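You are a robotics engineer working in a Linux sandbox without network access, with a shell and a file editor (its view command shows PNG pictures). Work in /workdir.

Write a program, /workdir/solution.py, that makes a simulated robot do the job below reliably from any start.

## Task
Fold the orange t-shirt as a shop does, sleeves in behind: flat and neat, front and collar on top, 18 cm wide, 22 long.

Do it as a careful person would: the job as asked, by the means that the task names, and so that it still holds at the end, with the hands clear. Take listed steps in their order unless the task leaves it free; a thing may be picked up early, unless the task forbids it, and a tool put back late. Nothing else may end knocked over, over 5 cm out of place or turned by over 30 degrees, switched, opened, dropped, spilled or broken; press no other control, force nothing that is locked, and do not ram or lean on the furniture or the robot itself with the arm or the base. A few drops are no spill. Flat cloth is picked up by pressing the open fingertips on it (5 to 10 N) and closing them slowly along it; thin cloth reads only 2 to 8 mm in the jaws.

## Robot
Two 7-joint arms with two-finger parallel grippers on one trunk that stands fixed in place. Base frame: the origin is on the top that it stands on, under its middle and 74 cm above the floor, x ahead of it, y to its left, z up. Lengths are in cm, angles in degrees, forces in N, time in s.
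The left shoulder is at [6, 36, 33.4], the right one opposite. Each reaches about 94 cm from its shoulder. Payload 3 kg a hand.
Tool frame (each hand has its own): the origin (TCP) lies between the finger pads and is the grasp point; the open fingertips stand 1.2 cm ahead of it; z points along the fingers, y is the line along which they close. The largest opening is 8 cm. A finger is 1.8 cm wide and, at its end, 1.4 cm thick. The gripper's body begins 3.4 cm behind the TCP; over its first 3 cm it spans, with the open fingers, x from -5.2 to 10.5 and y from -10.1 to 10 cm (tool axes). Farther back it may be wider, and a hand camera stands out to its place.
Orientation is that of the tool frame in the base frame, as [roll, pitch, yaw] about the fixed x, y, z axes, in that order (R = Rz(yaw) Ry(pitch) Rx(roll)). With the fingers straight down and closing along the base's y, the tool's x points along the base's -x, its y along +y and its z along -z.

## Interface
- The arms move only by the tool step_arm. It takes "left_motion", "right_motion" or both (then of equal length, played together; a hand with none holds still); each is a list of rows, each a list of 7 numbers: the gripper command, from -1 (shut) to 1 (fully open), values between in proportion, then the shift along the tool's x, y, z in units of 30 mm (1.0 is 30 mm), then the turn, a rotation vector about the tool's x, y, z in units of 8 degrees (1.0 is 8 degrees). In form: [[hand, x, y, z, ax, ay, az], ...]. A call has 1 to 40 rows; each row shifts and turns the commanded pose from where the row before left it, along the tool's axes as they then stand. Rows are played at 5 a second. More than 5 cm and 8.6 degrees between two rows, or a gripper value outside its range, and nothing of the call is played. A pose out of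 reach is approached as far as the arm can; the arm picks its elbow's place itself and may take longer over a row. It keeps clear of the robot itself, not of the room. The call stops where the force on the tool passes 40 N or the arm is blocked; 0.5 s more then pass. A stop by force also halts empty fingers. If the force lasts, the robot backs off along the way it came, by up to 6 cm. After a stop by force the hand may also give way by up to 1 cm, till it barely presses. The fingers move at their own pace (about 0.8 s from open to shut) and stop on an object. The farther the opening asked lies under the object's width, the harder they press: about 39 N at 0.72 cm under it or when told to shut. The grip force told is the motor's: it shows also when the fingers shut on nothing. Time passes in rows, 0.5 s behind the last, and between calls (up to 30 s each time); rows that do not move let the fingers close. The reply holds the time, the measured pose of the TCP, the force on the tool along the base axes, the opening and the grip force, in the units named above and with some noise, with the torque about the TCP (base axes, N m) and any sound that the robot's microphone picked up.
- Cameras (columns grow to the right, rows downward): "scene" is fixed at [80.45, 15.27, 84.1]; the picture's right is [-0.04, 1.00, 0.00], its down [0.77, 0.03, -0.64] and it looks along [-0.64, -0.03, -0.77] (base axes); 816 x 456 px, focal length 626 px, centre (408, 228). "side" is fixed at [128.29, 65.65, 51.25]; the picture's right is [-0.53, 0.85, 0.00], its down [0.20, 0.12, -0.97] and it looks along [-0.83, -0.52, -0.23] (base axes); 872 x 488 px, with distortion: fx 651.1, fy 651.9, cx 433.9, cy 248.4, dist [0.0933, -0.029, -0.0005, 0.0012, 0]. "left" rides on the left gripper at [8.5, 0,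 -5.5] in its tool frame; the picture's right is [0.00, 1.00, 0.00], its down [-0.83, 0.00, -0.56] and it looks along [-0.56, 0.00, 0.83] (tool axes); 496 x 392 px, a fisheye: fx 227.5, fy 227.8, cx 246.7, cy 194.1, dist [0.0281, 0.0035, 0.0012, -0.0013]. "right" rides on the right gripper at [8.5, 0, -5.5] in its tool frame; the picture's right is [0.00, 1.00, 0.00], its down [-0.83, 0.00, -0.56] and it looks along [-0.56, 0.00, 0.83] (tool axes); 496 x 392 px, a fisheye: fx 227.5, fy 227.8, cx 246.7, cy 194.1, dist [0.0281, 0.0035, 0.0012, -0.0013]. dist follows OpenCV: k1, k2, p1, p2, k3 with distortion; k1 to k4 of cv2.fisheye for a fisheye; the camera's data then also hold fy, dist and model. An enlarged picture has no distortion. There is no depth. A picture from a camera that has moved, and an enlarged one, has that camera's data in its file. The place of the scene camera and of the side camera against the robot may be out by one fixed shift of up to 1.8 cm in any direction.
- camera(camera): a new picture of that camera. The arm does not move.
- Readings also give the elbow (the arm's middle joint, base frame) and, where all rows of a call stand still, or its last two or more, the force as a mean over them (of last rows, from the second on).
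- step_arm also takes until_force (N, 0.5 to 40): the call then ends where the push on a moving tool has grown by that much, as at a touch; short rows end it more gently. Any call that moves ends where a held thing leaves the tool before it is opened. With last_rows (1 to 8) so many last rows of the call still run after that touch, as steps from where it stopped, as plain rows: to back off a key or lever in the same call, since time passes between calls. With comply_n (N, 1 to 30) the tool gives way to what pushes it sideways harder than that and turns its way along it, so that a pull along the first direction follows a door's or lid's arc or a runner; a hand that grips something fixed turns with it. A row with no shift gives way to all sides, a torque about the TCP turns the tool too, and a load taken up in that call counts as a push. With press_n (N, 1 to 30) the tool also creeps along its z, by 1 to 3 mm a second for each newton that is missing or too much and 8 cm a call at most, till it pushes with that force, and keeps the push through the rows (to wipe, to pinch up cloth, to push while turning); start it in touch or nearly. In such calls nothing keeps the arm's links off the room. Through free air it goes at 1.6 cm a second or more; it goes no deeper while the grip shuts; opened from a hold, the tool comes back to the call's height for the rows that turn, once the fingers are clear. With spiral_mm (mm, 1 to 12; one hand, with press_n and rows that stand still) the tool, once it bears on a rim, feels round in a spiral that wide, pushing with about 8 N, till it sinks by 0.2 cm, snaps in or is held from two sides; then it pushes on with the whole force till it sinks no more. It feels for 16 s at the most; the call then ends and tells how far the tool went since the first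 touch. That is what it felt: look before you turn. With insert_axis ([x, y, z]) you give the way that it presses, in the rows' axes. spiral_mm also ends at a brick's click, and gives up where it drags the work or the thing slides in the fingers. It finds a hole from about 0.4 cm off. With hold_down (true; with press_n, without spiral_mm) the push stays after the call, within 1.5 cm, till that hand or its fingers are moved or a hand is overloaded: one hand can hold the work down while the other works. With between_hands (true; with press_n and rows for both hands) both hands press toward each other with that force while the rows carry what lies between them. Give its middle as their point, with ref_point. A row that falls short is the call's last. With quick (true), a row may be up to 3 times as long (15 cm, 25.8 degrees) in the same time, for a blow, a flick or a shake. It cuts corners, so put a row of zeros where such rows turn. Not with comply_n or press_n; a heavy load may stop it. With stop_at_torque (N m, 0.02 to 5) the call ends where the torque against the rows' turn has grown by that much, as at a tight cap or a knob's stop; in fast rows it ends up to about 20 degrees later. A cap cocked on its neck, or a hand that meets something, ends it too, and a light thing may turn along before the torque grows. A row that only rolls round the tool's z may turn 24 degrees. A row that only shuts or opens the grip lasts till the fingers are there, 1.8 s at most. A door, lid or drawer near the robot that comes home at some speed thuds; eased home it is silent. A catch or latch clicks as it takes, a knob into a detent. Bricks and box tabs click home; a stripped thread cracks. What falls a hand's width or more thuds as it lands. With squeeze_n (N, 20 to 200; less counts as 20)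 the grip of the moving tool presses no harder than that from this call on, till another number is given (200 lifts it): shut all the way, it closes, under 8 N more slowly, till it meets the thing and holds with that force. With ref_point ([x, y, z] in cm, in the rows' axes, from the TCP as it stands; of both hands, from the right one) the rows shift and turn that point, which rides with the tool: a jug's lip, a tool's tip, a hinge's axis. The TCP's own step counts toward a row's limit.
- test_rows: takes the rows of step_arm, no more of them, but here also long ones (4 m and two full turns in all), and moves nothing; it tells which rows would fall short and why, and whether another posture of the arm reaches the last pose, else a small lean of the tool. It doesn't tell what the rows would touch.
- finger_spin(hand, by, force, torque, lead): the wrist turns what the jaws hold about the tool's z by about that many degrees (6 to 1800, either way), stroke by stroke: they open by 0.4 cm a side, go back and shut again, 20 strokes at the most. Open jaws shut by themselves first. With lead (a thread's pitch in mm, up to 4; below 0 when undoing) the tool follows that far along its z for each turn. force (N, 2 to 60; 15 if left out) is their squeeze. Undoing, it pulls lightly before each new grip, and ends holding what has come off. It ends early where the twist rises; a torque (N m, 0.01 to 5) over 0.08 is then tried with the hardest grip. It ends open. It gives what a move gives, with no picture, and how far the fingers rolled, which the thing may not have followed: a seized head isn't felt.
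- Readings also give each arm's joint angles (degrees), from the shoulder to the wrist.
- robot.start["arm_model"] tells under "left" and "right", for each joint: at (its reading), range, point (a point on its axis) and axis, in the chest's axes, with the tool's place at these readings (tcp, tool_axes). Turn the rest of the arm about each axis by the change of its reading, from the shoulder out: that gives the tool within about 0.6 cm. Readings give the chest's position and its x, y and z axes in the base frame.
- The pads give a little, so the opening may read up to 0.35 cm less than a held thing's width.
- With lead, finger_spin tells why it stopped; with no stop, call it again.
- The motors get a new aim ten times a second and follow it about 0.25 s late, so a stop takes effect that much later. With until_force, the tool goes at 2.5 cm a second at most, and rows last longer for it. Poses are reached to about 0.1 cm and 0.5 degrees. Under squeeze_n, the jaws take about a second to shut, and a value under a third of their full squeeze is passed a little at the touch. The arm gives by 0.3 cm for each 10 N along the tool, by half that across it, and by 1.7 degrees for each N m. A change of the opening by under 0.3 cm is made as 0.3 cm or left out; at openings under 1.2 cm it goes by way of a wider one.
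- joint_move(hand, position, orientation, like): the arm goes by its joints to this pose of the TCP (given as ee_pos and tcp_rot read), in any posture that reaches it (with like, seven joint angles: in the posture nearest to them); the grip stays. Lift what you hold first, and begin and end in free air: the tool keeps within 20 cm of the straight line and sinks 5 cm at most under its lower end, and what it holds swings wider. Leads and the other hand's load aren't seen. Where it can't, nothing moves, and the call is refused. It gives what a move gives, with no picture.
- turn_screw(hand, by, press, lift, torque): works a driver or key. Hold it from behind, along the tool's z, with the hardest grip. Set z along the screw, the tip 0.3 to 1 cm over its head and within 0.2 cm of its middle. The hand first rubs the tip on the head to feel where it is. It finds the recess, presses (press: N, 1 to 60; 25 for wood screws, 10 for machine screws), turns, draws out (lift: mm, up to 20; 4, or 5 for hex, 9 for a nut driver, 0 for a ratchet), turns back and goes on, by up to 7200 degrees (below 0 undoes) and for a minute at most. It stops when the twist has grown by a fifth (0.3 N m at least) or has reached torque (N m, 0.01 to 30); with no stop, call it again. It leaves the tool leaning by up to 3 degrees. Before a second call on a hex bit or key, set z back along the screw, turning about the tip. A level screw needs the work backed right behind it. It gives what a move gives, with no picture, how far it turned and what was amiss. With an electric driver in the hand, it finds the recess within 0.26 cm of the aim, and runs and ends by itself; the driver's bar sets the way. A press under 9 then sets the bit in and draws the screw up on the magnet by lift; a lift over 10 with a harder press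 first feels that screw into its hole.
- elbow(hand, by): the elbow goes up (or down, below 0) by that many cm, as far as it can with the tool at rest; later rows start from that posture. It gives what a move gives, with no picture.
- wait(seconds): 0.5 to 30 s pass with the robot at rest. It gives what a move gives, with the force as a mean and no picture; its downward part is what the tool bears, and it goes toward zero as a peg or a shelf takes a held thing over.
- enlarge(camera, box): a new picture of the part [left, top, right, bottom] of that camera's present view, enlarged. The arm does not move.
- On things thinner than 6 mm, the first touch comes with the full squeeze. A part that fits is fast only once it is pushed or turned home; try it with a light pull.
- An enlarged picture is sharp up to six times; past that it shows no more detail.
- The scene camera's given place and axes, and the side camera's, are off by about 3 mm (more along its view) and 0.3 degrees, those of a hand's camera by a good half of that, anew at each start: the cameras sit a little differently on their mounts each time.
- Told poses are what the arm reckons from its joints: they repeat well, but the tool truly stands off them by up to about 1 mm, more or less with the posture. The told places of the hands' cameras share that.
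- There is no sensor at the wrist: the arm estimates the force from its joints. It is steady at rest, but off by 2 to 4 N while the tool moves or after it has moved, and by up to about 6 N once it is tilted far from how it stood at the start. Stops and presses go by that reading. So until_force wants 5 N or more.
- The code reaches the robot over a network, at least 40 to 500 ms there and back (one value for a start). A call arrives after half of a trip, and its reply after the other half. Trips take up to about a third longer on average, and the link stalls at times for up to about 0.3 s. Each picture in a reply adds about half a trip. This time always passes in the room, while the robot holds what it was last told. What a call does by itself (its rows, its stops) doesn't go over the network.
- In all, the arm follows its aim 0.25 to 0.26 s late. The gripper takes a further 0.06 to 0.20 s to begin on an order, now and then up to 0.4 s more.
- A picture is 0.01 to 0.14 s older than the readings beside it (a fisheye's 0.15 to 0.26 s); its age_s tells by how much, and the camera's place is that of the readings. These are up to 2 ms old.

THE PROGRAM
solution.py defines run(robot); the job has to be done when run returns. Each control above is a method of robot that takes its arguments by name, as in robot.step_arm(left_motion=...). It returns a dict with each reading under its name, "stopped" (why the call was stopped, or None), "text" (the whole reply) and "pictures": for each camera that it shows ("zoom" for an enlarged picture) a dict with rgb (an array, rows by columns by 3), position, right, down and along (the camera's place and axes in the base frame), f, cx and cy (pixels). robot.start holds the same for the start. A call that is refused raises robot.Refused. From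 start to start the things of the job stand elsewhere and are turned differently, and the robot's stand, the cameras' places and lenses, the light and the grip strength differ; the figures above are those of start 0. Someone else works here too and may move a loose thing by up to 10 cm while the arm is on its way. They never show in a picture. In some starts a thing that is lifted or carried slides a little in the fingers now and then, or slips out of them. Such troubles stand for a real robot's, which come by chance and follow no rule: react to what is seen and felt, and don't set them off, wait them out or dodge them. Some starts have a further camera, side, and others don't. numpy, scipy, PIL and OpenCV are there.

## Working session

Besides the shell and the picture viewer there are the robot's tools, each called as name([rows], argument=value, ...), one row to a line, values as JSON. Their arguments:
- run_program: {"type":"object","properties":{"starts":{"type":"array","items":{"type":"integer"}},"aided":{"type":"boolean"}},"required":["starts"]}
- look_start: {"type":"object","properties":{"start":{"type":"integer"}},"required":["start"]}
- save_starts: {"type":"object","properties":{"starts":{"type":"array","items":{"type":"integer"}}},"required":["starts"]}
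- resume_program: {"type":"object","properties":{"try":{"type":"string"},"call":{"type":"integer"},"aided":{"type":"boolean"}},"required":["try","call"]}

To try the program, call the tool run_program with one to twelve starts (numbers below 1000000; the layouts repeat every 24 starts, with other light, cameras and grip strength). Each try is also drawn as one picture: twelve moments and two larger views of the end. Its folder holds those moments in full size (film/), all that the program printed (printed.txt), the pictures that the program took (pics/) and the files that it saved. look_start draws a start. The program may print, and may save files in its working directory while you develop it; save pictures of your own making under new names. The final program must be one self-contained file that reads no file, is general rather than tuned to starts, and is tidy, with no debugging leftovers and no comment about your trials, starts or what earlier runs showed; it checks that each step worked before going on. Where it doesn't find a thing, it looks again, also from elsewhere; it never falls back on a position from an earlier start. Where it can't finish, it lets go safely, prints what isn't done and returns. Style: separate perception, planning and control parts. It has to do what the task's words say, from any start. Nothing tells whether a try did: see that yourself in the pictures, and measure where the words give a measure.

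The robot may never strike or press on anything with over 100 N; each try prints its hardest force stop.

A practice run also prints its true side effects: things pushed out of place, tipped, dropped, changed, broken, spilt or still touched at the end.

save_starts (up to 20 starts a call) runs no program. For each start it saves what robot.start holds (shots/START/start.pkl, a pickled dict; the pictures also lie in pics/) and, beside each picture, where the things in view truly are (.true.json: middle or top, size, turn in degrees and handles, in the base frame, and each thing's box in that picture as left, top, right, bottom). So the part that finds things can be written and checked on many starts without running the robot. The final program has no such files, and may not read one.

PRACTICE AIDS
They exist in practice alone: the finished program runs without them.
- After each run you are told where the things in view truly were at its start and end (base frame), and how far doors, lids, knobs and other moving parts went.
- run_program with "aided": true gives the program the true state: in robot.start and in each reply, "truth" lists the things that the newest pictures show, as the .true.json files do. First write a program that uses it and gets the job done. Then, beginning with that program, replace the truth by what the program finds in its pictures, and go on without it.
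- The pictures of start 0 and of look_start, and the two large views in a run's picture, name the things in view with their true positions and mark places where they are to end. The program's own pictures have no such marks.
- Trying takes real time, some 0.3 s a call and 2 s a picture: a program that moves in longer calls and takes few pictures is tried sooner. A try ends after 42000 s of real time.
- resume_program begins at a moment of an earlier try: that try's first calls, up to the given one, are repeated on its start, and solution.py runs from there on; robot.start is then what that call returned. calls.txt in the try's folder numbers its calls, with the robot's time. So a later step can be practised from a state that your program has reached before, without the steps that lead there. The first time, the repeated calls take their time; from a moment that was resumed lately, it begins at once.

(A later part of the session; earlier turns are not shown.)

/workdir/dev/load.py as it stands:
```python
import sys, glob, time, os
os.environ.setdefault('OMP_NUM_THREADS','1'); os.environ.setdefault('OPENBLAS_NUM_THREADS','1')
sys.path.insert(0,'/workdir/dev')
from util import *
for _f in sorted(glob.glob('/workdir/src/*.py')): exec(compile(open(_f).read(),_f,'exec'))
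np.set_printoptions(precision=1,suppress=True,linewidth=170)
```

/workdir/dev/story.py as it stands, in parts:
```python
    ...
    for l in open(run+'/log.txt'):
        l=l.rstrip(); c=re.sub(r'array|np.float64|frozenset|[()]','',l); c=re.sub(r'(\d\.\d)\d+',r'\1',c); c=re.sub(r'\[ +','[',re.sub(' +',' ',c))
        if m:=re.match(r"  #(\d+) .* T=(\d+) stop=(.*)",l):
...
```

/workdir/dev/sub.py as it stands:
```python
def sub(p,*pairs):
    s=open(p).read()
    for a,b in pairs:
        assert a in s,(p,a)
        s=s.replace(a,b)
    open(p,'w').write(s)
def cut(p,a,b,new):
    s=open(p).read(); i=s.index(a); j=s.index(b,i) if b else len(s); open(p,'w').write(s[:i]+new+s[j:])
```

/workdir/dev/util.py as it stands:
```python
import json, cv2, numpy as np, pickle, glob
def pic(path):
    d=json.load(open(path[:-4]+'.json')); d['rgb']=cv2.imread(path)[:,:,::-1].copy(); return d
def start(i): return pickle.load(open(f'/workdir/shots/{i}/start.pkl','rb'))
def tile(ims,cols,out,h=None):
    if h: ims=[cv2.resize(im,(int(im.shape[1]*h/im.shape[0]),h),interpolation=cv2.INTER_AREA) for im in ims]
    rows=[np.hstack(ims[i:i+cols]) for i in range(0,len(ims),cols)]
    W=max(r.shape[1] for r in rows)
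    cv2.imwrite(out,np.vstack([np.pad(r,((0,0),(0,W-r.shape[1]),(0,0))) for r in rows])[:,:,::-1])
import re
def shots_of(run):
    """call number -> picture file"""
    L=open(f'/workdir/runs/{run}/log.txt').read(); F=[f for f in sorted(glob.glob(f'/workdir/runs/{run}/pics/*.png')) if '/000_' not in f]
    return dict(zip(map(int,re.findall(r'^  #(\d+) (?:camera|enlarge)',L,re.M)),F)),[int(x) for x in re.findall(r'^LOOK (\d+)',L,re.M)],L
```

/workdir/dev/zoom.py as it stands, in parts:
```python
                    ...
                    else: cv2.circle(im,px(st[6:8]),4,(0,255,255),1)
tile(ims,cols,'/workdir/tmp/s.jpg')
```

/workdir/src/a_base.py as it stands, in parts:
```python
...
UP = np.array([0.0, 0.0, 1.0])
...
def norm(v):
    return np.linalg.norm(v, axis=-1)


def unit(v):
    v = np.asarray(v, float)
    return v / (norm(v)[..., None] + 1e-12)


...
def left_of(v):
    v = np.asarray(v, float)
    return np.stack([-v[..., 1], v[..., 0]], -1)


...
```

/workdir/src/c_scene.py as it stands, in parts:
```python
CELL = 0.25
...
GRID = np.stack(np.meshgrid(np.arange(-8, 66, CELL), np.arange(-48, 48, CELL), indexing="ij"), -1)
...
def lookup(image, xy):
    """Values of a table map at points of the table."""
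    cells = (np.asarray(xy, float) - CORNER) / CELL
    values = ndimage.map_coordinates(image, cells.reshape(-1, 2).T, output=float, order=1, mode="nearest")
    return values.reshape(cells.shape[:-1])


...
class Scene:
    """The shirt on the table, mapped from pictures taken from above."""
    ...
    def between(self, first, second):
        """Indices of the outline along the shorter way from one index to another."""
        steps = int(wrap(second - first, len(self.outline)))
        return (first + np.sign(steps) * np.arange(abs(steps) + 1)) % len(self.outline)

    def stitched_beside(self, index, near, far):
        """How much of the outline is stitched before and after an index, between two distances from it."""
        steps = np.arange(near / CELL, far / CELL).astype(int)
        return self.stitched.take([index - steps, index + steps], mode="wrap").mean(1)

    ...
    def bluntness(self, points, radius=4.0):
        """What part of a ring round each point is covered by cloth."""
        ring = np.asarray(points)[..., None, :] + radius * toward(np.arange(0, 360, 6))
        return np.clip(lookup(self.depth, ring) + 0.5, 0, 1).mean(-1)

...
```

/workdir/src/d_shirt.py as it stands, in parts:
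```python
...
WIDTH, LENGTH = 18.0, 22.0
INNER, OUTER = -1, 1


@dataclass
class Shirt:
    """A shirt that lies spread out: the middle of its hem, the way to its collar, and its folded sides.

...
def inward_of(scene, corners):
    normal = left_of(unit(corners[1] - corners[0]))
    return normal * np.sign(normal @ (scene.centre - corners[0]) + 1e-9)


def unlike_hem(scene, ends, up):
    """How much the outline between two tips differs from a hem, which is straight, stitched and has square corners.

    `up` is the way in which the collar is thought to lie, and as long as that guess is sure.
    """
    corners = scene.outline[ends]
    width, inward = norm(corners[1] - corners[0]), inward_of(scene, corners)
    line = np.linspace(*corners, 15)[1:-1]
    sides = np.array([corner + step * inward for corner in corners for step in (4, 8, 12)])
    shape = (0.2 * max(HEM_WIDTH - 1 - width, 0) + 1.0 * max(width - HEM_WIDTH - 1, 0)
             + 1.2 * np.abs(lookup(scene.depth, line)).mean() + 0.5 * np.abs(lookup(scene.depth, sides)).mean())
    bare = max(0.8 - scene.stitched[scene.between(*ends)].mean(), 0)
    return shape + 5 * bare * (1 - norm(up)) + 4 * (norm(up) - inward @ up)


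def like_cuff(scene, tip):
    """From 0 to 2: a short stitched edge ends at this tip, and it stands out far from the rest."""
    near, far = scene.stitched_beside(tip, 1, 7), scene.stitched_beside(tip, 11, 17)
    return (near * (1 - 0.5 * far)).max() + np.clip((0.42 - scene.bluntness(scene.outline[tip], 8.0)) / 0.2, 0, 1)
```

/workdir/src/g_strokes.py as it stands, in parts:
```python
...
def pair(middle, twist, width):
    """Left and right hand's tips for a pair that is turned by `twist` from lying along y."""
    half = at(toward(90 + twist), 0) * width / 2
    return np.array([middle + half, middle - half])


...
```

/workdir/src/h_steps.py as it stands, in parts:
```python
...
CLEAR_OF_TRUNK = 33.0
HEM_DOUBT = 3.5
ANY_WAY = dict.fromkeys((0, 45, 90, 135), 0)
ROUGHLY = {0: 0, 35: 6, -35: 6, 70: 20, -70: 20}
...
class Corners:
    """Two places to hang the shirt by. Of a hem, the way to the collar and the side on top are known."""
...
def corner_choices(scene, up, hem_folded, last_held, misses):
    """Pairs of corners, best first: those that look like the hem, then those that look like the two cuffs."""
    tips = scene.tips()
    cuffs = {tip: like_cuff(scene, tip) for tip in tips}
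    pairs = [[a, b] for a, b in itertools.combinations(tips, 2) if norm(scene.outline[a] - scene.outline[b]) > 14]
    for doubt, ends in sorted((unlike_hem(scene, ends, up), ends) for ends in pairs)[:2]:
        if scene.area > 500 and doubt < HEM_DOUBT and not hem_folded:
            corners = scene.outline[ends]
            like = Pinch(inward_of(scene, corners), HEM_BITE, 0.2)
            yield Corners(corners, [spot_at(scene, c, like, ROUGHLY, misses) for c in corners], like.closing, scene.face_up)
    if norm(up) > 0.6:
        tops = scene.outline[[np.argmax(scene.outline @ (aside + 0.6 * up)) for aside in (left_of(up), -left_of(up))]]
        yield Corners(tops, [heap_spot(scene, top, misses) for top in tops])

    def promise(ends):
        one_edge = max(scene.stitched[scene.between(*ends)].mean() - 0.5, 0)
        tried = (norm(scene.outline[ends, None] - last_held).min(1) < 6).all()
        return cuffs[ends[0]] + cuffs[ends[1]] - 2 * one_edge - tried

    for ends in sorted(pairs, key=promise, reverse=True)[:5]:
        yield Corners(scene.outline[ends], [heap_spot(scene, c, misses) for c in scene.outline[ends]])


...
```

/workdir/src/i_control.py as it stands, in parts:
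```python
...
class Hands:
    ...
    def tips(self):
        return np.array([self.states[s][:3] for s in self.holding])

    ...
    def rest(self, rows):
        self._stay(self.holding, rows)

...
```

```bash
cd /workdir; cat > tmp/d2.py <<'E'
exec(open('/workdir/dev/load.py').read())
D=pickle.load(open('/workdir/tmp/d1.pkl','rb'))
def scene(d):
    sc=Scene.__new__(Scene); sc.__dict__.update(d['sc']); return sc
if __name__=='__main__':
  for d in D:
    if d['name'].endswith(':0') or d['failed']: continue
    sc=scene(d); C=np.array(d['truth']['own_corners'])[:,:2]; tips=sc.tips(); T=sc.outline[tips]
    dist=norm(C[:,None]-T); k=dist.argmin(1); N=np.array(d['truth']['neck'][:2])
    H=np.array([h[-1][:2] for h in d['held']]); allc=np.vstack([C,N]); w=''.join('12ABN'[i] for i in norm(H[:,None]-allc).argmin(1))
    print(d['name'],'H' if d['prevhem'] else 't',w,f"a{sc.area:.0f} {'^' if sc.face_up else ' '}",dist.min(1).round().astype(int),f"w{norm(C[0]-C[1]):.0f} c{norm(C[2]-C[3]):.0f} L{norm(N-C[:2].mean(0)):.0f}",end=' | ' )
E
python3 tmp/d2.py | sed 's/| 01/\n/g' | paste - - - | tr -s ' ' | cut -c1-190
```

```text
013_48:1 t 1N a745 ^ [2 1 1 1] w13 c11 L42 	3_48:4 t 1B a858 ^ [ 2 1 18 3] w13 c23 L39 	3_48:5 t 2N a791 [ 3 2 10 1] w19 c11 L40 
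3_48:8 t 1B a838 ^ [ 3 4 12 3] w20 c19 L33 	3_48:9 H 2N a677 [0 2 3 3] w21 c2 L29 	3_48:10 t 12 a957 [4 2 1 4] w21 c17 L32 
3_48:12 t 2A a1049 [3 3 3 1] w20 c31 L36 	3_48:15 t B2 a719 [10 2 2 2] w26 c32 L27 	3_49:1 t BA a892 ^ [2 1 1 1] w32 c44 L16 
3_51:2 t BA a587 [5 1 2 3] w19 c18 L11 	3_51:3 H 21 a1102 [4 0 1 6] w19 c28 L42 	3_51:5 t N1 a501 [ 2 4 15 1] w12 c17 L39 
3_51:6 t B1 a1102 [ 3 0 15 3] w21 c27 L40 	3_51:7 t N2 a921 [ 2 2 13 1] w22 c12 L40 	3_51:8 H 12 a1160 ^ [0 1 6 1] w24 c31 L41 
3_51:9 H 12 a1014 [ 2 0 12 7] w25 c24 L38 	3_51:11 t 2N a718 [ 5 14 16 1] w11 c19 L25 	3_52:1 t BA a839 ^ [0 1 3 3] w31 c32 L13 
3_55:2 t BA a902 ^ [0 0 1 2] w31 c43 L16 	3_57:1 t B2 a580 [11 3 1 6] w10 c31 L18 	3_57:2 t AN a912 ^ [2 3 1 0] w17 c37 L36 
3_57:3 t A1 a1032 ^ [ 1 14 2 1] w19 c47 L33 	3_57:6 t AB a1059 [1 1 2 1] w29 c48 L21 	3_57:12 t NB a371 ^ [1 0 4 1] w17 c7 L19 
3_57:13 t N2 a653 [ 1 2 10 5] w27 c15 L36 	3_61:1 t BA a911 ^ [1 0 2 5] w32 c41 L14 	3_61:2 H 12 a1211 [2 2 0 1] w29 c43 L37 
3_62:1 t BN a1102 ^ [1 1 2 6] w29 c35 L37 	3_62:2 H 12 a1148 [1 2 4 3] w28 c31 L37 	3_63:1 t AN a516 ^ [4 3 1 2] w8 c27 L22 
3_63:3 t NB a790 [0 2 3 3] w23 c29 L31 	3_63:4 H 21 a1127 [0 1 2 2] w23 c33 L40 	3_64:3 t BN a753 [1 1 2 2] w18 c32 L28 
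3_64:5 t A1 a744 ^ [1 6 5 1] w6 c27 L35 	3_64:6 t 2B a775 ^ [6 4 1 1] w12 c46 L23 	3_64:7 t AB a910 [1 1 1 2] w29 c48 L16 
3_66:1 t BA a969 ^ [0 2 2 2] w31 c40 L23 	3_66:2 H 12 a1181 [2 1 1 8] w25 c30 L40 	3_66:3 t 1A a714 [3 1 1 1] w8 c41 L25 
3_66:4 t BN a935 ^ [2 4 3 2] w23 c31 L34 	3_66:6 t B1 a992 ^ [4 3 1 1] w15 c44 L31 	3_66:7 H B1 a904 [3 3 1 1] w15 c42 L33 
3_66:8 t AB a976 [1 0 1 1] w30 c48 L20 	3_70:1 t NB a1044 ^ [0 0 1 9] w26 c36 L36 	5_74:1 t AB a490 [1 2 1 3] w7 c26 L14 
5_74:2 t A1 a679 ^ [ 0 12 5 1] w22 c44 L29 	5_74:3 t AB a821 [1 1 2 0] w30 c45 L15 	5_74:4 H 21 a1246 [1 0 4 5] w30 c32 L41 
5_77:1 t B2 a855 [7 2 2 2] w14 c35 L30 	5_77:2 t BA a738 [1 1 0 1] w30 c42 L13 	5_77:5 H 12 a1228 ^ [0 0 2 5] w28 c33 L39 
5_77:6 H 12 a1087 [3 2 2 6] w28 c29 L34 	5_77:7 H 21 a1114 [1 1 3 5] w24 c27 L39 	5_77:8 H 21 a1119 [1 4 8 1] w24 c30 L37 
5_77:9 t N1 a749 [ 1 3 1 18] w25 c20 L40 	5_78:1 t BA a618 [1 1 3 3] w26 c22 L15 	5_78:2 t A1 a519 [1 1 2 7] w26 c16 L28 
5_78:3 t A2 a845 [1 1 1 1] w21 c37 L23 	5_78:4 t 1B a906 ^ [ 4 3 13 3] w19 c19 L35 	5_78:5 t NB a865 [2 7 8 2] w16 c27 L28 
5_78:6 t BN a957 ^ [3 6 4 1] w15 c31 L33 	5_80:1 t BA a815 ^ [0 1 2 3] w29 c41 L10 	5_80:2 t 1A a822 [ 1 11 1 3] w30 c42 L28 
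5_80:3 t BA a771 [1 1 1 3] w32 c46 L11 	5_80:4 H 12 a1304 ^ [1 2 5 4] w30 c32 L42 	5_80:5 H 12 a1172 [3 3 4 2] w32 c32 L35 
5_80:6 H 21 a1153 [2 0 4 1] w31 c35 L36 	5_80:7 H 21 a1183 [1 1 4 1] w28 c34 L39 	5_80:8 H 21 a1183 [1 0 4 1] w29 c34 L39 
5_82:1 t BN a887 ^ [11 1 1 3] w28 c32 L35 	5_82:4 t 2B a730 ^ [14 1 0 4] w26 c35 L28 	5_82:5 t AB a786 [1 2 0 4] w27 c39 L11 
5_82:6 H 21 a1190 [1 3 5 3] w28 c35 L37 	5_82:7 H 21 a1214 [1 4 8 3] w28 c31 L37 	5_82:8 H 21 a1171 [1 4 7 3] w29 c31 L35 
5_83:1 t AB a1051 [1 0 1 4] w29 c39 L22 	5_83:7 t 1A a656 [3 2 3 1] w4 c37 L30 	5_83:8 t BA a1011 [1 1 2 1] w31 c46 L19 
5_83:10 H 12 a1245 ^ [1 0 3 5] w28 c30 L40 	5_84:1 t BA a506 [9 4 2 2] w9 c34 L16 	5_84:2 t BN a1057 [1 1 4 2] w23 c38 L36 
5_84:3 t B2 a857 [13 1 1 1] w20 c44 L30 	5_84:4 t A2 a1163 ^ [1 3 2 3] w20 c40 L37 	5_84:5 t A1 a776 ^ [ 1 13 2 1] w25 c42 L28 
5_84:6 t AB a841 [1 0 2 1] w28 c47 L15 	5_84:7 H 21 a1277 [1 1 5 4] w27 c30 L41 	5_89:1 t A2 a548 [1 8 1 0] w9 c38 L7 
5_89:2 t AB a1068 [1 0 1 0] w33 c47 L28 	5_89:10 t NB a1085 ^ [1 2 2 0] w32 c34 L37 	5_91:1 t BN a369 [0 6 0 1] w7 c23 L16 
5_91:2 t AB a335 [1 4 1 2] w16 c31 L6 	5_91:3 t A1 a470 [1 1 2 9] w28 c35 L18 	5_91:4 t A2 a1015 [1 1 1 2] w29 c39 L24 
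5_91:5 t 1B a894 ^ [ 3 1 16 1] w18 c17 L36 	5_91:6 t 1N a692 ^ [1 3 1 1] w19 c17 L38 	5_92:1 t AB a316 [3 3 3 2] w6 c35 L20 
5_92:2 t AB a863 [1 3 1 1] w29 c42 L15 	5_92:4 t AB a645 [2 1 1 3] w25 c36 L14 	5_92:5 t AB a822 [1 1 1 1] w29 c41 L18 
5_92:6 t 1B a1031 ^ [4 1 5 2] w24 c34 L31 	5_93:1 t B2 a902 [12 1 4 4] w13 c27 L37 	5_93:2 t A2 a1132 ^ [1 1 4 1] w30 c37 L33 
5_93:3 H 21 a1204 [2 2 3 1] w26 c37 L39 	5_93:4 H 21 a1168 [1 0 4 9] w29 c26 L40 	5_93:5 t BA a909 [5 1 2 8] w30 c26 L18 
5_93:6 t 2A a974 [1 4 5 4] w24 c34 L25 	5_93:8 H 2A a1007 [3 1 2 2] w21 c40 L29 	5_95:2 t 1B a871 ^ [1 6 1 4] w5 c38 L32 
5_95:3 t BA a862 ^ [0 3 0 5] w27 c42 L17 	5_95:4 t B1 a953 [4 4 3 5] w19 c30 L30 	5_95:5 t AB a796 [1 1 3 6] w27 c33 L22 
5_95:6 t A1 a706 [1 7 5 3] w30 c29 L31 	5_95:7 t AB a925 [1 1 5 3] w31 c34 L21 | 	
```

```bash
cd /workdir && cat > tmp/d3.py <<'E'
import sys; sys.path.insert(0,'/workdir/tmp')
from d2 import *
rows=[]; last={}
for d in D:
    run=d['name'].split(':')[0]; sc=scene(d)
    if not d['failed'] and d['held'][0] and d['held'][1]:
        H=np.array([h[-1][:2] for h in d['held']]); n=unit(left_of(H[0]-H[1])); way=n*np.sign(n@(H.mean(0)-sc.centre))
        if abs(way[0])>.7: way=np.array([1.,0])
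        last[run]=(H,way,d['prevhem'])
    if run not in last or sc.area<420: continue
    H,way,ph=last[run]; wt=0.3 if d['failed'] else 1.0
    C=np.vstack([np.array(d['truth']['own_corners'])[:,:2],d['truth']['neck'][:2]]); tips=sc.tips(); cf={t:like_cuff(sc,t) for t in tips}
    for ends in itertools.combinations(tips,2):
        ends=list(ends); c=sc.outline[ends]; w=norm(c[1]-c[0])
        if w<14: continue
        dist=norm(c[:,None]-C); inw=inward_of(sc,c); line=lookup(sc.depth,np.linspace(*c,15)[1:-1])
        sides=lookup(sc.depth,np.array([[k+s*inw for s in (3,6,9)] for k in c])); btw=sc.between(*ends); off=(sc.outline[btw]-c[0])@inw
        b4=sc.bluntness(c); b8=sc.bluntness(c,8.); b2=sc.bluntness(c,2.); hd=norm(c[:,None]-H).min(1); up=-way if ph else way
        near=np.array([sc.stitched_beside(t,1,7).max() for t in ends]); far=norm(c-sc.centre)
        f=dict(w=w,narrow=max(29-w,0),wide=max(w-32,0),line=np.abs(line).mean(),hollow=off.max(),bulge=min(-off.min(),8),bulge2=-off.min(),out=np.maximum(-line,0).mean(),sides=np.abs(sides).mean(),sidesout=np.maximum(-sides,0).mean(),sidesin=np.maximum(sides,0).mean(),
          st=sc.stitched[btw].mean(),up=inw@up,across=abs(inw@up),b4min=b4.min(),b4max=b4.max(),b8min=b8.min(),b8max=b8.max(),b8=b8.sum(),b4=b4.sum(),b2=b2.sum(),cmin=min(cf[t] for t in ends),csum=sum(cf[t] for t in ends),near=near.sum(),
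          held1=float((hd<8).any())*(not ph),held2=float((hd<8).all())*(not ph),far=far.sum(),farmin=far.min(),asym=abs(far[0]-far[1]),mid=(sc.centre-c[0])@inw,opp=unit(c[0]-sc.centre)@unit(c[1]-sc.centre),
          centred=min(abs((c.mean(0)-H.mean(0))@left_of(way)),10),arc=len(btw)*CELL/w,arcpart=len(btw)/len(sc.outline),depthmid=lookup(sc.depth,c.mean(0)+5*inw))
        def ok(i,j,a,b): return (dist[0,i]<a and dist[1,j]<b) or (dist[1,i]<a and dist[0,j]<b)
        rows.append(dict(name=d['name'],run=run,wt=wt,ph=ph,f=f,hem=ok(0,1,4.5,4.5),cuffs=ok(2,3,9,9) and not ok(0,1,5,5) and (dist[:,:2].min(1)>np.minimum(dist[:,2:4].min(1),3)).all(),
           old=unlike_hem(sc,ends,(.8 if ph else .4)*up),oldc=cf[ends[0]]+cf[ends[1]]-2*max(f['st']-.5,0)-f['held2'],lab=''.join('12ABN'[i] for i in dist.argmin(1))))
pickle.dump(rows,open('/workdir/tmp/d3.pkl','wb')); print(len(rows),len({r['name'] for r in rows}),len({r['name'] for r in rows if r['hem']}),len({r['name'] for r in rows if r['cuffs']}))
E
cat > tmp/d4.py <<'E'
import pickle,numpy as np,sys
R=pickle.load(open('/workdir/tmp/d3.pkl','rb')); kind=sys.argv[1]
if kind=='cuffs': R=[r for r in R if not r['ph']]
K=list(R[0]['f']); X=np.array([[float(r['f'][k]) for k in K] for r in R]); y=np.array([r[kind] for r in R],float); W=np.array([r['wt'] for r in R]); mu,sd=X.mean(0),X.std(0)+1e-9; Z=(X-mu)/sd
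runs=sorted({r['run'] for r in R}); fold=np.array([runs.index(r['run'])%6 for r in R]); names=np.array([r['name'] for r in R])
def fit(A,y,W):
    A=np.c_[A,np.ones(len(A))]; w=np.zeros(A.shape[1]); reg=np.r_[np.full(len(w)-1,.7),0]
    for _ in range(12):
        p=1/(1+np.exp(-A@w)); w-=np.linalg.solve((A.T*(W*p*(1-p)))@A+np.diag(reg+1e-6),A.T@(W*(p-y))+reg*w)
    return w
def cv(S):
    s=np.zeros(len(y))
    for k in range(6): w=fit(Z[fold!=k][:,S],y[fold!=k],W[fold!=k]); s[fold==k]=Z[fold==k][:,S]@w[:-1]+w[-1]
    return (W*(np.logaddexp(0,s)-y*s)).sum(),s
def tops(s): return np.array([np.flatnonzero(names==n)[s[names==n].argmax()] for n in sorted(set(names[W==1]))])
def rep(s,th):
    t=tops(s); return ' '.join(f'{a}:{int((y[t]*(s[t]>a)).sum())}/{int((s[t]>a).sum())}' for a in th)
print('possible',len(set(names[(W==1)&(y>0)])),'of',len(set(names[W==1])),'old',rep(np.array([-r['old'] if kind=='hem' else r['oldc'] for r in R]),(-3.5,-5,-99)))
S=[K.index(k) for k in sys.argv[2:]]
for _ in range(8 if not S else 1):
    if len(sys.argv)<3: S.append(min((i for i in range(len(K)) if i not in S),key=lambda i:cv(S+[i])[0]))
    l,s=cv(S); print(K[S[-1]],round(l,1),rep(s,(0,-1,-2,-99)))
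w=fit(Z[:,S],y,W); print({K[i]:round(a/sd[i],2) for i,a in zip(S,w.tolist())},round(w[-1]-(w[:-1]*mu[S]/sd[S]).sum(),2))
E
python3 tmp/d3.py; python3 tmp/d4.py hem | sed 's/np.float64//g'; python3 tmp/d4.py cuffs | sed 's/np.float64//g'
```

```text
2687 132 97 111
possible 83 of 109 old -3.5:46/56 -5:55/83 -99:58/109
line 307.7 0:0/0 -1:0/0 -2:19/102 -99:21/109
sides 228.0 0:24/32 -1:42/72 -2:49/93 -99:49/109
st 187.6 0:42/50 -1:52/69 -2:59/94 -99:61/109
up 166.9 0:45/53 -1:56/78 -2:58/92 -99:61/109
near 155.7 0:48/57 -1:57/78 -2:64/94 -99:64/109
b8max 148.7 0:52/62 -1:61/79 -2:67/93 -99:68/109
arcpart 141.5 0:54/67 -1:59/76 -2:65/93 -99:67/109
depthmid 135.3 0:54/68 -1:61/79 -2:66/94 -99:68/109
{'line': (-0.97), 'sides': (-0.84), 'st': (5.65), 'up': (1.81), 'near': (-1.93), 'b8max': (-20.7), 'arcpart': (-17.16), 'depthmid': (0.31)} 8.62
possible 69 of 82 old -3.5:14/82 -5:14/82 -99:14/82
sidesout 543.1 0:22/47 -1:31/77 -2:35/82 -99:35/82
held2 493.8 0:26/39 -1:40/73 -2:44/82 -99:44/82
st 478.6 0:26/41 -1:43/75 -2:45/81 -99:45/82
arcpart 470.3 0:30/44 -1:46/74 -2:48/80 -99:49/82
depthmid 457.5 0:36/50 -1:44/73 -2:46/81 -99:47/82
wide 449.6 0:40/57 -1:46/73 -2:48/80 -99:48/82
csum 444.1 0:46/60 -1:50/76 -2:52/80 -99:52/82
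held1 441.9 0:46/58 -1:50/76 -2:53/80 -99:54/82
{'sidesout': (1.34), 'held2': (1.97), 'st': (-3.92), 'arcpart': (-5.62), 'depthmid': (0.27), 'wide': (-0.17), 'csum': (0.66), 'held1': (0.83)} -4.97
```

```bash
cd /workdir && python3 - <<'E'
import sys; sys.path.insert(0,'dev')
from sub import *
sub('tmp/d3.py',("        def ok(","""        al=max(inw@up,0)**8; f.update(al=al,alph=al*ph,alt=al*(not ph),upph=f['up']*ph,offw=abs(w-30),sq=np.abs(b4-.27).sum(),back=min(((c-sc.centre)@up).max()-((sc.outline-sc.centre)@up).min(),15),
          beyond=((c[0]-sc.outline)@inw).max(),heldd=np.minimum(hd,15).min()*(not ph)+15*ph,nheld=(hd<8).sum()*(not ph),hw=(hd<8).sum()*(not ph)*(norm(H[0]-H[1])>38))
        star=GRID[sc.print].mean(0) if sc.print.sum()>40 else None
        f['star']=0 if star is None else np.clip(norm(c-star)-22,-8,8).sum()
        def ok("""))
sub('tmp/d4.py',("R=[r for r in R if not r['ph']]","AB={r['name'] for r in R if r['cuffs'] and r['f']['held2']}; R=[r for r in R if not r['ph'] and r['name'] not in AB and not r['f']['held2']]"))
E
python3 tmp/d3.py; python3 tmp/d4.py hem | sed 's/np.float64//g'; python3 tmp/d4.py cuffs | sed 's/np.float64//g'
```

```text
2687 132 97 111
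possible 83 of 109 old -3.5:46/56 -5:55/83 -99:58/109
back 293.9 0:23/35 -1:40/70 -2:45/87 -99:49/109
star 246.6 0:28/41 -1:45/71 -2:52/85 -99:56/109
line 211.1 0:38/52 -1:50/71 -2:54/92 -99:56/109
sides 175.6 0:46/54 -1:55/75 -2:59/90 -99:61/109
st 160.0 0:48/58 -1:59/74 -2:63/87 -99:65/109
near 151.0 0:52/61 -1:60/72 -2:66/88 -99:67/109
centred 143.2 0:52/60 -1:60/73 -2:67/92 -99:68/109
b8max 135.8 0:55/65 -1:65/78 -2:70/94 -99:71/109
{'back': (-0.32), 'star': (0.19), 'line': (-1.0), 'sides': (-0.94), 'st': (6.46), 'near': (-2.06), 'centred': (0.29), 'b8max': (-13.53)} 6.16
possible 38 of 51 old -3.5:13/51 -5:13/51 -99:13/51
sidesout 281.5 0:14/27 -1:20/45 -2:24/51 -99:24/51
centred 271.0 0:18/25 -1:23/44 -2:26/51 -99:26/51
depthmid 255.0 0:18/25 -1:26/46 -2:26/51 -99:26/51
beyond 239.7 0:21/28 -1:24/43 -2:26/51 -99:26/51
opp 231.0 0:22/29 -1:28/43 -2:28/51 -99:28/51
star 227.8 0:21/27 -1:30/43 -2:32/51 -99:32/51
arcpart 224.2 0:24/32 -1:27/42 -2:29/51 -99:29/51
st 220.2 0:25/31 -1:30/43 -2:31/50 -99:31/51
{'sidesout': (1.59), 'centred': (0.21), 'depthmid': (0.32), 'beyond': (-0.19), 'opp': (-3.97), 'star': (-0.08), 'arcpart': (-14.49), 'st': (-3.49)} -2.98
```

```bash
cd /workdir && for s in "back star line sides st near b8max" "back star line sides st b8max" "back star line sides st near b8max arcpart" "back star line sides st near b8max depthmid" "back star line sides st near b8max depthmid arcpart" "back star line sides st near b8max nheld" "back star line sides st near b8max offw"; do python3 tmp/d4.py hem $s | tail -2| sed 's/np.float64//g;s/[()]//g'; done; for s in "sidesout depthmid beyond opp star arcpart st" "sidesout depthmid st csum star" "sidesout depthmid beyond st csum star arcpart" "sidesout depthmid beyond st near star arcpart opp"; do python3 tmp/d4.py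 cuffs $s | tail -2| sed 's/np.float64//g;s/[()]//g'; done
```

```text
b8max 146.9 0:52/62 -1:62/77 -2:66/89 -99:66/109
{'back': -0.18, 'star': 0.2, 'line': -1.06, 'sides': -0.9, 'st': 5.52, 'near': -1.71, 'b8max': -9.02} 4.97
b8max 156.5 0:52/60 -1:61/79 -2:63/90 -99:65/109
{'back': -0.18, 'star': 0.19, 'line': -1.03, 'sides': -0.96, 'st': 3.36, 'b8max': -8.51} 3.89
arcpart 137.0 0:56/66 -1:62/76 -2:67/90 -99:68/109
{'back': -0.16, 'star': 0.2, 'line': -0.8, 'sides': -0.91, 'st': 5.32, 'near': -1.9, 'b8max': -14.43, 'arcpart': -16.3} 10.22
depthmid 145.5 0:53/62 -1:64/78 -2:67/90 -99:67/109
{'back': -0.18, 'star': 0.2, 'line': -1.14, 'sides': -0.87, 'st': 5.32, 'near': -1.62, 'b8max': -10.1, 'depthmid': 0.14} 4.64
arcpart 130.7 0:58/69 -1:65/78 -2:68/89 -99:68/109
{'back': -0.16, 'star': 0.2, 'line': -0.83, 'sides': -0.75, 'st': 4.93, 'near': -1.77, 'b8max': -19.06, 'depthmid': 0.29, 'arcpart': -18.62} 10.59
nheld 142.8 0:54/63 -1:62/74 -2:67/88 -99:68/109
{'back': -0.11, 'star': 0.21, 'line': -1.09, 'sides': -0.86, 'st': 5.94, 'near': -1.77, 'b8max': -12.7, 'nheld': -0.88} 5.8
offw 148.5 0:53/61 -1:62/77 -2:67/91 -99:67/109
{'back': -0.17, 'star': 0.21, 'line': -1.1, 'sides': -0.75, 'st': 5.75, 'near': -1.75, 'b8max': -9.5, 'offw': -0.07} 5.16
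st 228.8 0:24/28 -1:29/41 -2:29/50 -99:29/51
{'sidesout': 1.6, 'depthmid': 0.32, 'beyond': -0.22, 'opp': -3.26, 'star': -0.08, 'arcpart': -14.91, 'st': -2.76} -1.19
star 263.3 0:21/31 -1:23/44 -2:26/50 -99:26/51
{'sidesout': 0.97, 'depthmid': 0.19, 'st': -3.13, 'csum': 0.66, 'star': -0.1} -5.99
arcpart 238.7 0:21/27 -1:25/41 -2:28/50 -99:28/51
{'sidesout': 1.6, 'depthmid': 0.39, 'beyond': -0.24, 'st': -2.79, 'csum': 0.22, 'star': -0.08, 'arcpart': -0.71} -5.36
opp 230.1 0:24/28 -1:29/40 -2:29/50 -99:29/51
{'sidesout': 1.6, 'depthmid': 0.32, 'beyond': -0.22, 'st': -2.76, 'near': 0.01, 'star': -0.08, 'arcpart': -14.9, 'opp': -3.26} -1.2
```

```bash
cd /workdir && python3 - <<'E'
import sys; sys.path.insert(0,'dev')
from sub import *
cut('src/d_shirt.py','def unlike_hem',None,'''def pair_features(scene, ends, up):
    """What the outline looks like at and between two tips. `up` is the way in which the collar is thought to lie."""
    corners, between = scene.outline[ends], scene.between(*ends)
    inward, rays = inward_of(scene, corners), unit(corners - scene.centre)
    flanks = lookup(scene.depth, corners[:, None] + np.outer([3, 6, 9], inward))
    from_print = norm(corners - GRID[scene.print].mean(0)) - 22 if scene.print.sum() > 40 else 0
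    return {"bent": np.abs(lookup(scene.depth, np.linspace(*corners, 15)[1:-1])).mean(),
            "skew": np.abs(flanks).mean(),
            "undercut": np.maximum(-flanks, 0).mean(),
            "blunt": scene.bluntness(corners, 8.0).max(),
            "backed": lookup(scene.depth, corners.mean(0) + 5 * inward),
            "overtopped": ((corners[0] - scene.outline) @ inward).max(),
            "apart": len(between) / len(scene.outline),
            "opposed": -rays[0] @ rays[1],
            "stitched between": scene.stitched[between].mean(),
            "stitched at tips": sum(scene.stitched_beside(end, 1, 7).max() for end in ends),
            "from print": np.clip(from_print, -8, 8).sum(),
            "from far end": min((corners @ up).max() - (scene.outline @ up).min(), 15) if any(up) else 10,
            "any": 1.0}


def odds(weights, features):
    """Logarithm of the odds that a pair of tips is what the weights describe."""
    return sum(weight * features[name] for name, weight in weights.items())


def like_cuff(scene, tip):
    """From 0 to 2: a short stitched edge ends at this tip, and it stands out far from the rest."""
    near, far = scene.stitched_beside(tip, 1, 7), scene.stitched_beside(tip, 11, 17)
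    return (near * (1 - 0.5 * far)).max() + np.clip((0.42 - scene.bluntness(scene.outline[tip], 8.0)) / 0.2, 0, 1)
''')
sub('src/d_shirt.py',("INNER, OUTER = -1, 1\n",'''INNER, OUTER = -1, 1
LIKE_HEM = {"any": 10.6, "bent": -0.83, "skew": -0.75, "blunt": -19.0, "backed": 0.29, "apart": -18.6,
            "stitched between": 4.9, "stitched at tips": -1.8, "from print": 0.2, "from far end": -0.16}
LIKE_CUFFS = {"any": -1.2, "undercut": 1.6, "backed": 0.32, "overtopped": -0.22, "apart": -14.9, "opposed": 3.3,
              "stitched between": -2.8, "from print": -0.08}
'''))
E
cat > tmp/d5.py <<'E'
import sys; sys.path.insert(0,'/workdir/tmp')
from d2 import *
last={}; out=[]
for d in D:
    run=d['name'].split(':')[0]; sc=scene(d)
    if not d['failed'] and d['held'][0] and d['held'][1]:
        H=np.array([h[-1][:2] for h in d['held']]); n=unit(left_of(H[0]-H[1])); way=n*np.sign(n@(H.mean(0)-sc.centre))
        if abs(way[0])>.7: way=np.array([1.,0])
        last[run]=(H,-way if d['prevhem'] else way)
    if d['failed']: continue
    H,up=last.get(run,(np.zeros((1,2)),np.zeros(2)))
    C=np.vstack([np.array(d['truth']['own_corners'])[:,:2],d['truth']['neck'][:2]])
    PP=[list(e) for e in itertools.combinations(sc.tips(),2) if norm(sc.outline[e[0]]-sc.outline[e[1]])>14]; F=[pair_features(sc,e,up) for e in PP]
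    def lab(e): dd=norm(sc.outline[e][:,None]-C); return ''.join('12ABN'[i] for i in dd.argmin(1))+f'{min(dd.min(1).max(),9):.0f}'
    h=np.array([odds(LIKE_HEM,f) for f in F]); c=np.array([odds(LIKE_CUFFS,f) for f in F]); o=np.array([sum(like_cuff(sc,t) for t in e)-2*max(f['stitched between']-.5,0) for e,f in zip(PP,F)])
    if sc.area<420: out.append(f"heap {lab(PP[c.argmax()])}/{lab(PP[o.argmax()])}/{lab(PP[(c+2*o).argmax()])}")
    elif not d['prevhem']: out.append(f"{d['name'][4:]} {h.max():.1f} {lab(PP[h.argmax()])}"+(f" {lab(PP[c.argmax()])}" if h.max()<0 else ''))
print(' '.join(o[5:] for o in out if o[0]=='h')); print(' | '.join(sorted((o for o in out if o[0]!='h'),key=lambda o:-float(o.split()[1]))))
E
python3 tmp/d5.py
```

```text
NB5/N22/NB5 NB4/AB4/NB4 NB5/AB2/NB5 BN4/BA4/BN4 NB2/AB2/NB2 NB4/AB4/AB2 BN6/N26/BN6 NB5/AB5/BN5 NB4/N23/NB4 NB4/NA2/NB4 NB5/BN5/NB5 NB5/BA8/NB5 NB5/NB5/NB5 NB4/AB2/AB2 NB5/B25/NB5 NB4/BN4/NB4 NB5/B25/NB5 BN4/BN4/BN4 NB4/BA7/NB4 NB4/B24/NB4 NB4/AB6/NB4 NB4/NB4/NB4 NB2/NB2/NB2 1A5/A11/A11 NB5/AB8/NB5 B13/BA3/AB3 BN4/2B3/BA4 NB5/NB5/NB5
78:6 5.8 126 | 74:3 5.4 121 | 55:2 5.2 120 | 61:1 5.1 121 | 78:1 4.1 121 | 52:1 4.0 121 | 93:2 3.9 211 | 62:1 3.8 121 | 66:1 3.7 122 | 48:4 3.6 212 | 49:1 3.6 122 | 66:8 3.5 211 | 89:2 3.4 211 | 89:10 3.4 122 | 63:3 3.3 122 | 64:7 3.3 121 | 57:6 3.1 121 | 51:2 3.0 215 | 82:5 2.9 122 | 48:1 2.6 214 | 80:3 2.4 211 | 83:1 2.4 211 | 84:6 2.4 121 | 64:3 2.3 126 | 78:4 2.0 214 | 95:7 1.8 121 | 91:5 1.6 123 | 92:2 1.6 123 | 93:5 1.5 215 | 51:5 1.4 214 | 78:5 1.4 127 | 83:8 1.4 125 | 95:3 1.4 123 | 70:1 1.1 210 | 51:6 1.0 213 | 91:6 0.9 124 | 51:7 0.8 212 | 77:2 0.8 121 | 48:5 0.7 123 | 82:1 0.7 219 | 80:1 0.6 121 | 92:5 0.5 211 | 48:8 0.4 214 | 57:2 0.4 AN3 | 84:4 0.4 123 | 92:6 0.2 214 | 57:13 0.1 212 | 77:9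 -0.0 NA1 1A1 | 48:10 -0.1 214 1A4 | 95:4 -0.2 B15 BA5 | 95:5 -0.3 B16 BA6 | 57:3 -0.8 1A2 AB6 | 84:2 -0.8 AN5 BA4 | 91:4 -0.8 121 A11 | 48:12 -1.2 213 BA3 | 78:2 -1.4 217 1A2 | 78:3 -1.4 2A3 AB7 | 93:6 -1.4 124 BA5 | 51:11 -1.5 219 B29 | 91:3 -1.6 121 1A2 | 77:1 -1.7 A22 AB3 | 93:1 -1.8 BN4 BA4 | 66:3 -1.9 1A7 B21 | 92:4 -1.9 B13 AB3 | 66:4 -2.0 229 AB3 | 66:6 -2.1 1B4 AB1 | 64:6 -2.4 A27 AB8 | 74:1 -2.4 B19 A22 | 80:2 -2.6 B15 1A1 | 84:1 -2.7 NA6 AB5 | 84:3 -2.7 2B1 AB1 | 82:4 -3.2 B24 BA4 | 57:1 -3.4 BN8 AB6 | 83:7 -3.5 A16 BA3 | 74:2 -3.6 A15 1A5 | 84:5 -3.6 1A2 BA8 | 48:15 -3.8 A23 AB3 | 89:1 -3.8 B29 BA8 | 63:1 -3.9 B14 NB2 | 95:2 -3.9 B14 BA4 | 95:6 -4.0 1B3 1A5 | 64:5 -4.5 B11 AB5
```

```bash
cd /workdir && python3 - <<'E'
import sys; sys.path.insert(0,'dev')
from sub import *
cut('src/d_shirt.py','\n\ndef like_cuff',None,'')
cut('src/h_steps.py','    tips = scene.tips()\n','            corners = scene.outline[ends]\n','''    pairs = [[a, b] for a, b in itertools.combinations(scene.tips(), 2) if norm(scene.outline[a] - scene.outline[b]) > 14]
    pairs = [(ends, pair_features(scene, ends, unit(up))) for ends in pairs]
    for ends, features in sorted(pairs, key=lambda pair: -odds(LIKE_HEM, pair[1]))[:2]:
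        if scene.area > 450 and odds(LIKE_HEM, features) > -1 and not hem_folded:
''')
cut('src/h_steps.py','    def promise(ends)','        yield Corners(scene.outline[ends], [heap','''    def promise(ends, features):
        return odds(LIKE_CUFFS, features) - 2 * (norm(scene.outline[ends, None] - last_held).min(1) < 6).all()

    for ends, _ in sorted(pairs, key=lambda pair: -promise(*pair))[:5]:
''')
sub('src/h_steps.py',("HEM_DOUBT = 3.5\n",""))
E
python3 dev/creases.py '013_*' 2>&1 | grep -v final | tr -s ' ' | cut -c1-130
```

```text
49 1 mv 0.5 (14.2, 3.3)> 4.5 (16.1,38.9)> 4.1 crease u [9.2 9.4 8.3 6.1 4.6] z 2.9 4.9
49 -1 mv 0.2 (15.4, 7.3)> 3.0 (18.0,39.2)>-0.7 crease u [6.2 6.1 6.4 5.8 4.4] z 4.9 5.0
52 1 mv 8.1 (14.8, 6.1)> 4.0 (19.8,34.7)>-1.4c crease u [2.7 5.2 6.2 6.2 5.8] z 3.1 5.4
52 -1 mv -1.2 (10.9, 8.3)> 8.3 (15.9,36.0)> 0.5c crease u [3.6 7.7 6.9 4.7 2.5] z 5.4 4.9
55 1 mv 0.7 (14.6, 3.1)> 4.6 (19.3,36.1)> 2.3 crease u [6.5 6.6 6.8 5.8 5.7] z 2.7 5.4
55 -1 mv 0.2 (11.5, 4.4)> 7.4 (16.8,36.3)> 4.2 crease u [6. 7.7 7.5 6.2 5.3] z 5.4 4.3
57 1 mv 0.3 (14.5, 3.5)> 4.6 (16.8,36.1)> 1.5 crease u [8.6 9.1 8.6 6.9 5.6] z 3.5 3.9
61 1 mv 7.5 (14.6, 3.7)> 4.4 (14.9,37.6)> 5.2 crease u [6.1 6.5 6.8 6.9 4.5] z 2.7 4.4
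61 -1 mv 0.1 (12.1, 4.5)> 6.5 (19.4,36.2)>-1.9 crease u [6.7 6.6 6.2 4.9 3.7] z 4.4 4.2
62 1 mv 6.5 (15.2, 3.7)> 5.1 (16.7,36.9)> 4.9 crease u [6.9 8.1 7.7 6.2 6.4] z 2.7 5.0
62 -1 mv 0.2 ( 9.7, 3.5)> 7.2 (14.1,38.3)> 1.9 crease u [10.1 8.8 8.3 6.5 5. ] z 5.0 5.1
63 1 mv 1.5 (14.8, 5.2)> 5.7 (17.3,37.0)> 3.4 crease u [6.2 6.9 8.4 7.5 6.7] z 2.8 4.6
63 -1 mv 0.1 (14.7,37.9)> 3.9 crease u [7.9 9.9 9.7 9. 6.4] z 4.6 4.5
64 1 mv 7.7 (13.9, 4.1)> 5.1 (16.5,37.9)>-0.3 crease u [7.4 7.2 6.7 4.7 3.7] z 2.7 4.3
64 -1 mv 0.0 (13.1, 4.2)> 6.0 (18.4,37.6)> 2.9 crease u [6. 7. 6.9 6.7 5.3] z 4.3 6.1
66 1 mv 6.2 (14.7, 4.4)> 5.2 (16.5,36.9)> 5.6c crease u [6.3 6.5 7.9 8.2 7.9] z 3.4 3.9
66 -1 mv 0.0 (21.1,34.7)> 0.3 crease u [7.8 8.1 8.1 7.5 6.6] z 3.9 3.6
70 1 mv -0.8 (11.6, 5.3)>11.3 (23.1,35.0)> 1.4 crease u [12. 10.1 10.6 10.2 9.5] z 3.9 4.2
70 -1 mv -0.8 (15.3, 8.6)> 4.4 (12.1,42.1)> 5.5 crease u [-5.9 7. 7.9 7.9 6.1] z 4.2 4.2
```

```bash
cd /workdir; cat > tmp/k1.py <<'E'
exec(open('/workdir/dev/load.py').read())
ims=[]
for run in sorted(os.path.basename(r) for r in glob.glob('/workdir/runs/015_*')):
    P,N,L=shots_of(run)
    for n in re.findall(r"camera \{'camera': 'scene'\}.*\n  #(\d+) camera \{'camera': 'right'\}",L):
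        im=pic(P[int(n)])['rgb']; cv2.putText(im,f'{run[9:]} #{n}',(4,20),0,.7,(255,255,255),2); ims.append(im)
print(len(ims)); tile(ims[:8],4,'/workdir/tmp/s.jpg',290)
E
python3 tmp/k1.py
```

```text
10
```

View /workdir/tmp/s.jpg

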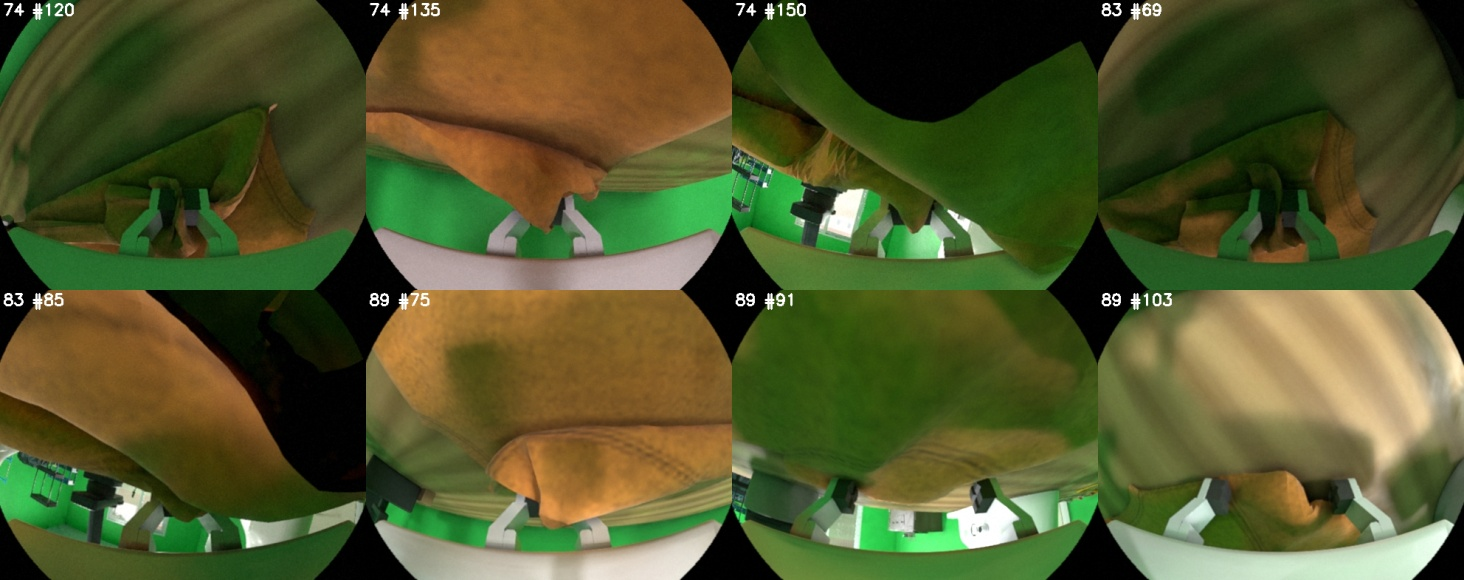

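```bash
cd /workdir
mkdir -p bak/016 && cp src/*.py bak/016/; python3 dev/story.py '013_*' | awk '/^==/{n=$2" "$3; f=0} /fold/&&!f{print substr(n,1,14), prev, "|", $1,$2; f=1} {prev=$0}' | cut -c1-140; sed -n 44,54p runs/013_start49/calls.txt | cut -c1-120
```

```text
013_start49 {'  #28 T1061 hang 2 l0.31 r0.34 w=None/29.0 ->0.8 [3.6 1.1 0.3] | #49 T1656
013_start52 {'  #27 T1596 hang 2 l0.61 r0.22 w=None/30.2 ->0.6 [5.2 1.9 0.6] | #46 T2367
013_start55 {'  #66 T1680 hang 4 l0.34 r0.32 w=None/28.9 ->0.8 [2.7 0.9 1.1] | #87 T2345
013_start57 {'  #125 T3065 hang 7 l0.23 r0.27 w=None/29.1 ->0.5 [2.3 0.2 0.4] | #144 T3346
013_start61 {'  #52 T1589 hang 3 l0.27 r0.41 w=None/25.5 ->0.4 [2.9 0.6 0.9] | #73 T2433
013_start62 {'  #51 T1535 hang 3 l0.23 w=None/26.1 ->0.8 [3.3 2. 1.3] | #74 T2289
013_start63 {'  #88 T2783 hang 5 l0.47 r0.51 w=24.5/28.6 ->1.3 [4.3 3.7 1.7] | #109 T3292
013_start64 {'  #151 T4378 hang 8 l0.21 r0.36 w=None/27.6 ->0.6 [3.4 0.6 1. ] | #172 T4787
013_start66 {'  #182 T4980 hang 9 l0.29 r0.33 w=None/27.7 ->0.7 [3.6 2. 1.5] | #202 T5252
013_start70 {'  #30 T887 hang 2 l0.3 r0.36 w=None/28.1 ->0.9 [5. 2.6 1.1] | #50 T1388
44 98.7 s step_arm
45 103.2 s joint_move
46 106.2 s joint_move
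47 106.3 s camera
48 106.6 s camera
49 107.0 s enlarge
50 114.8 s step_arm
51 115.0 s camera
52 115.2 s camera
53 117.3 s step_arm
54 123.3 s step_arm
```

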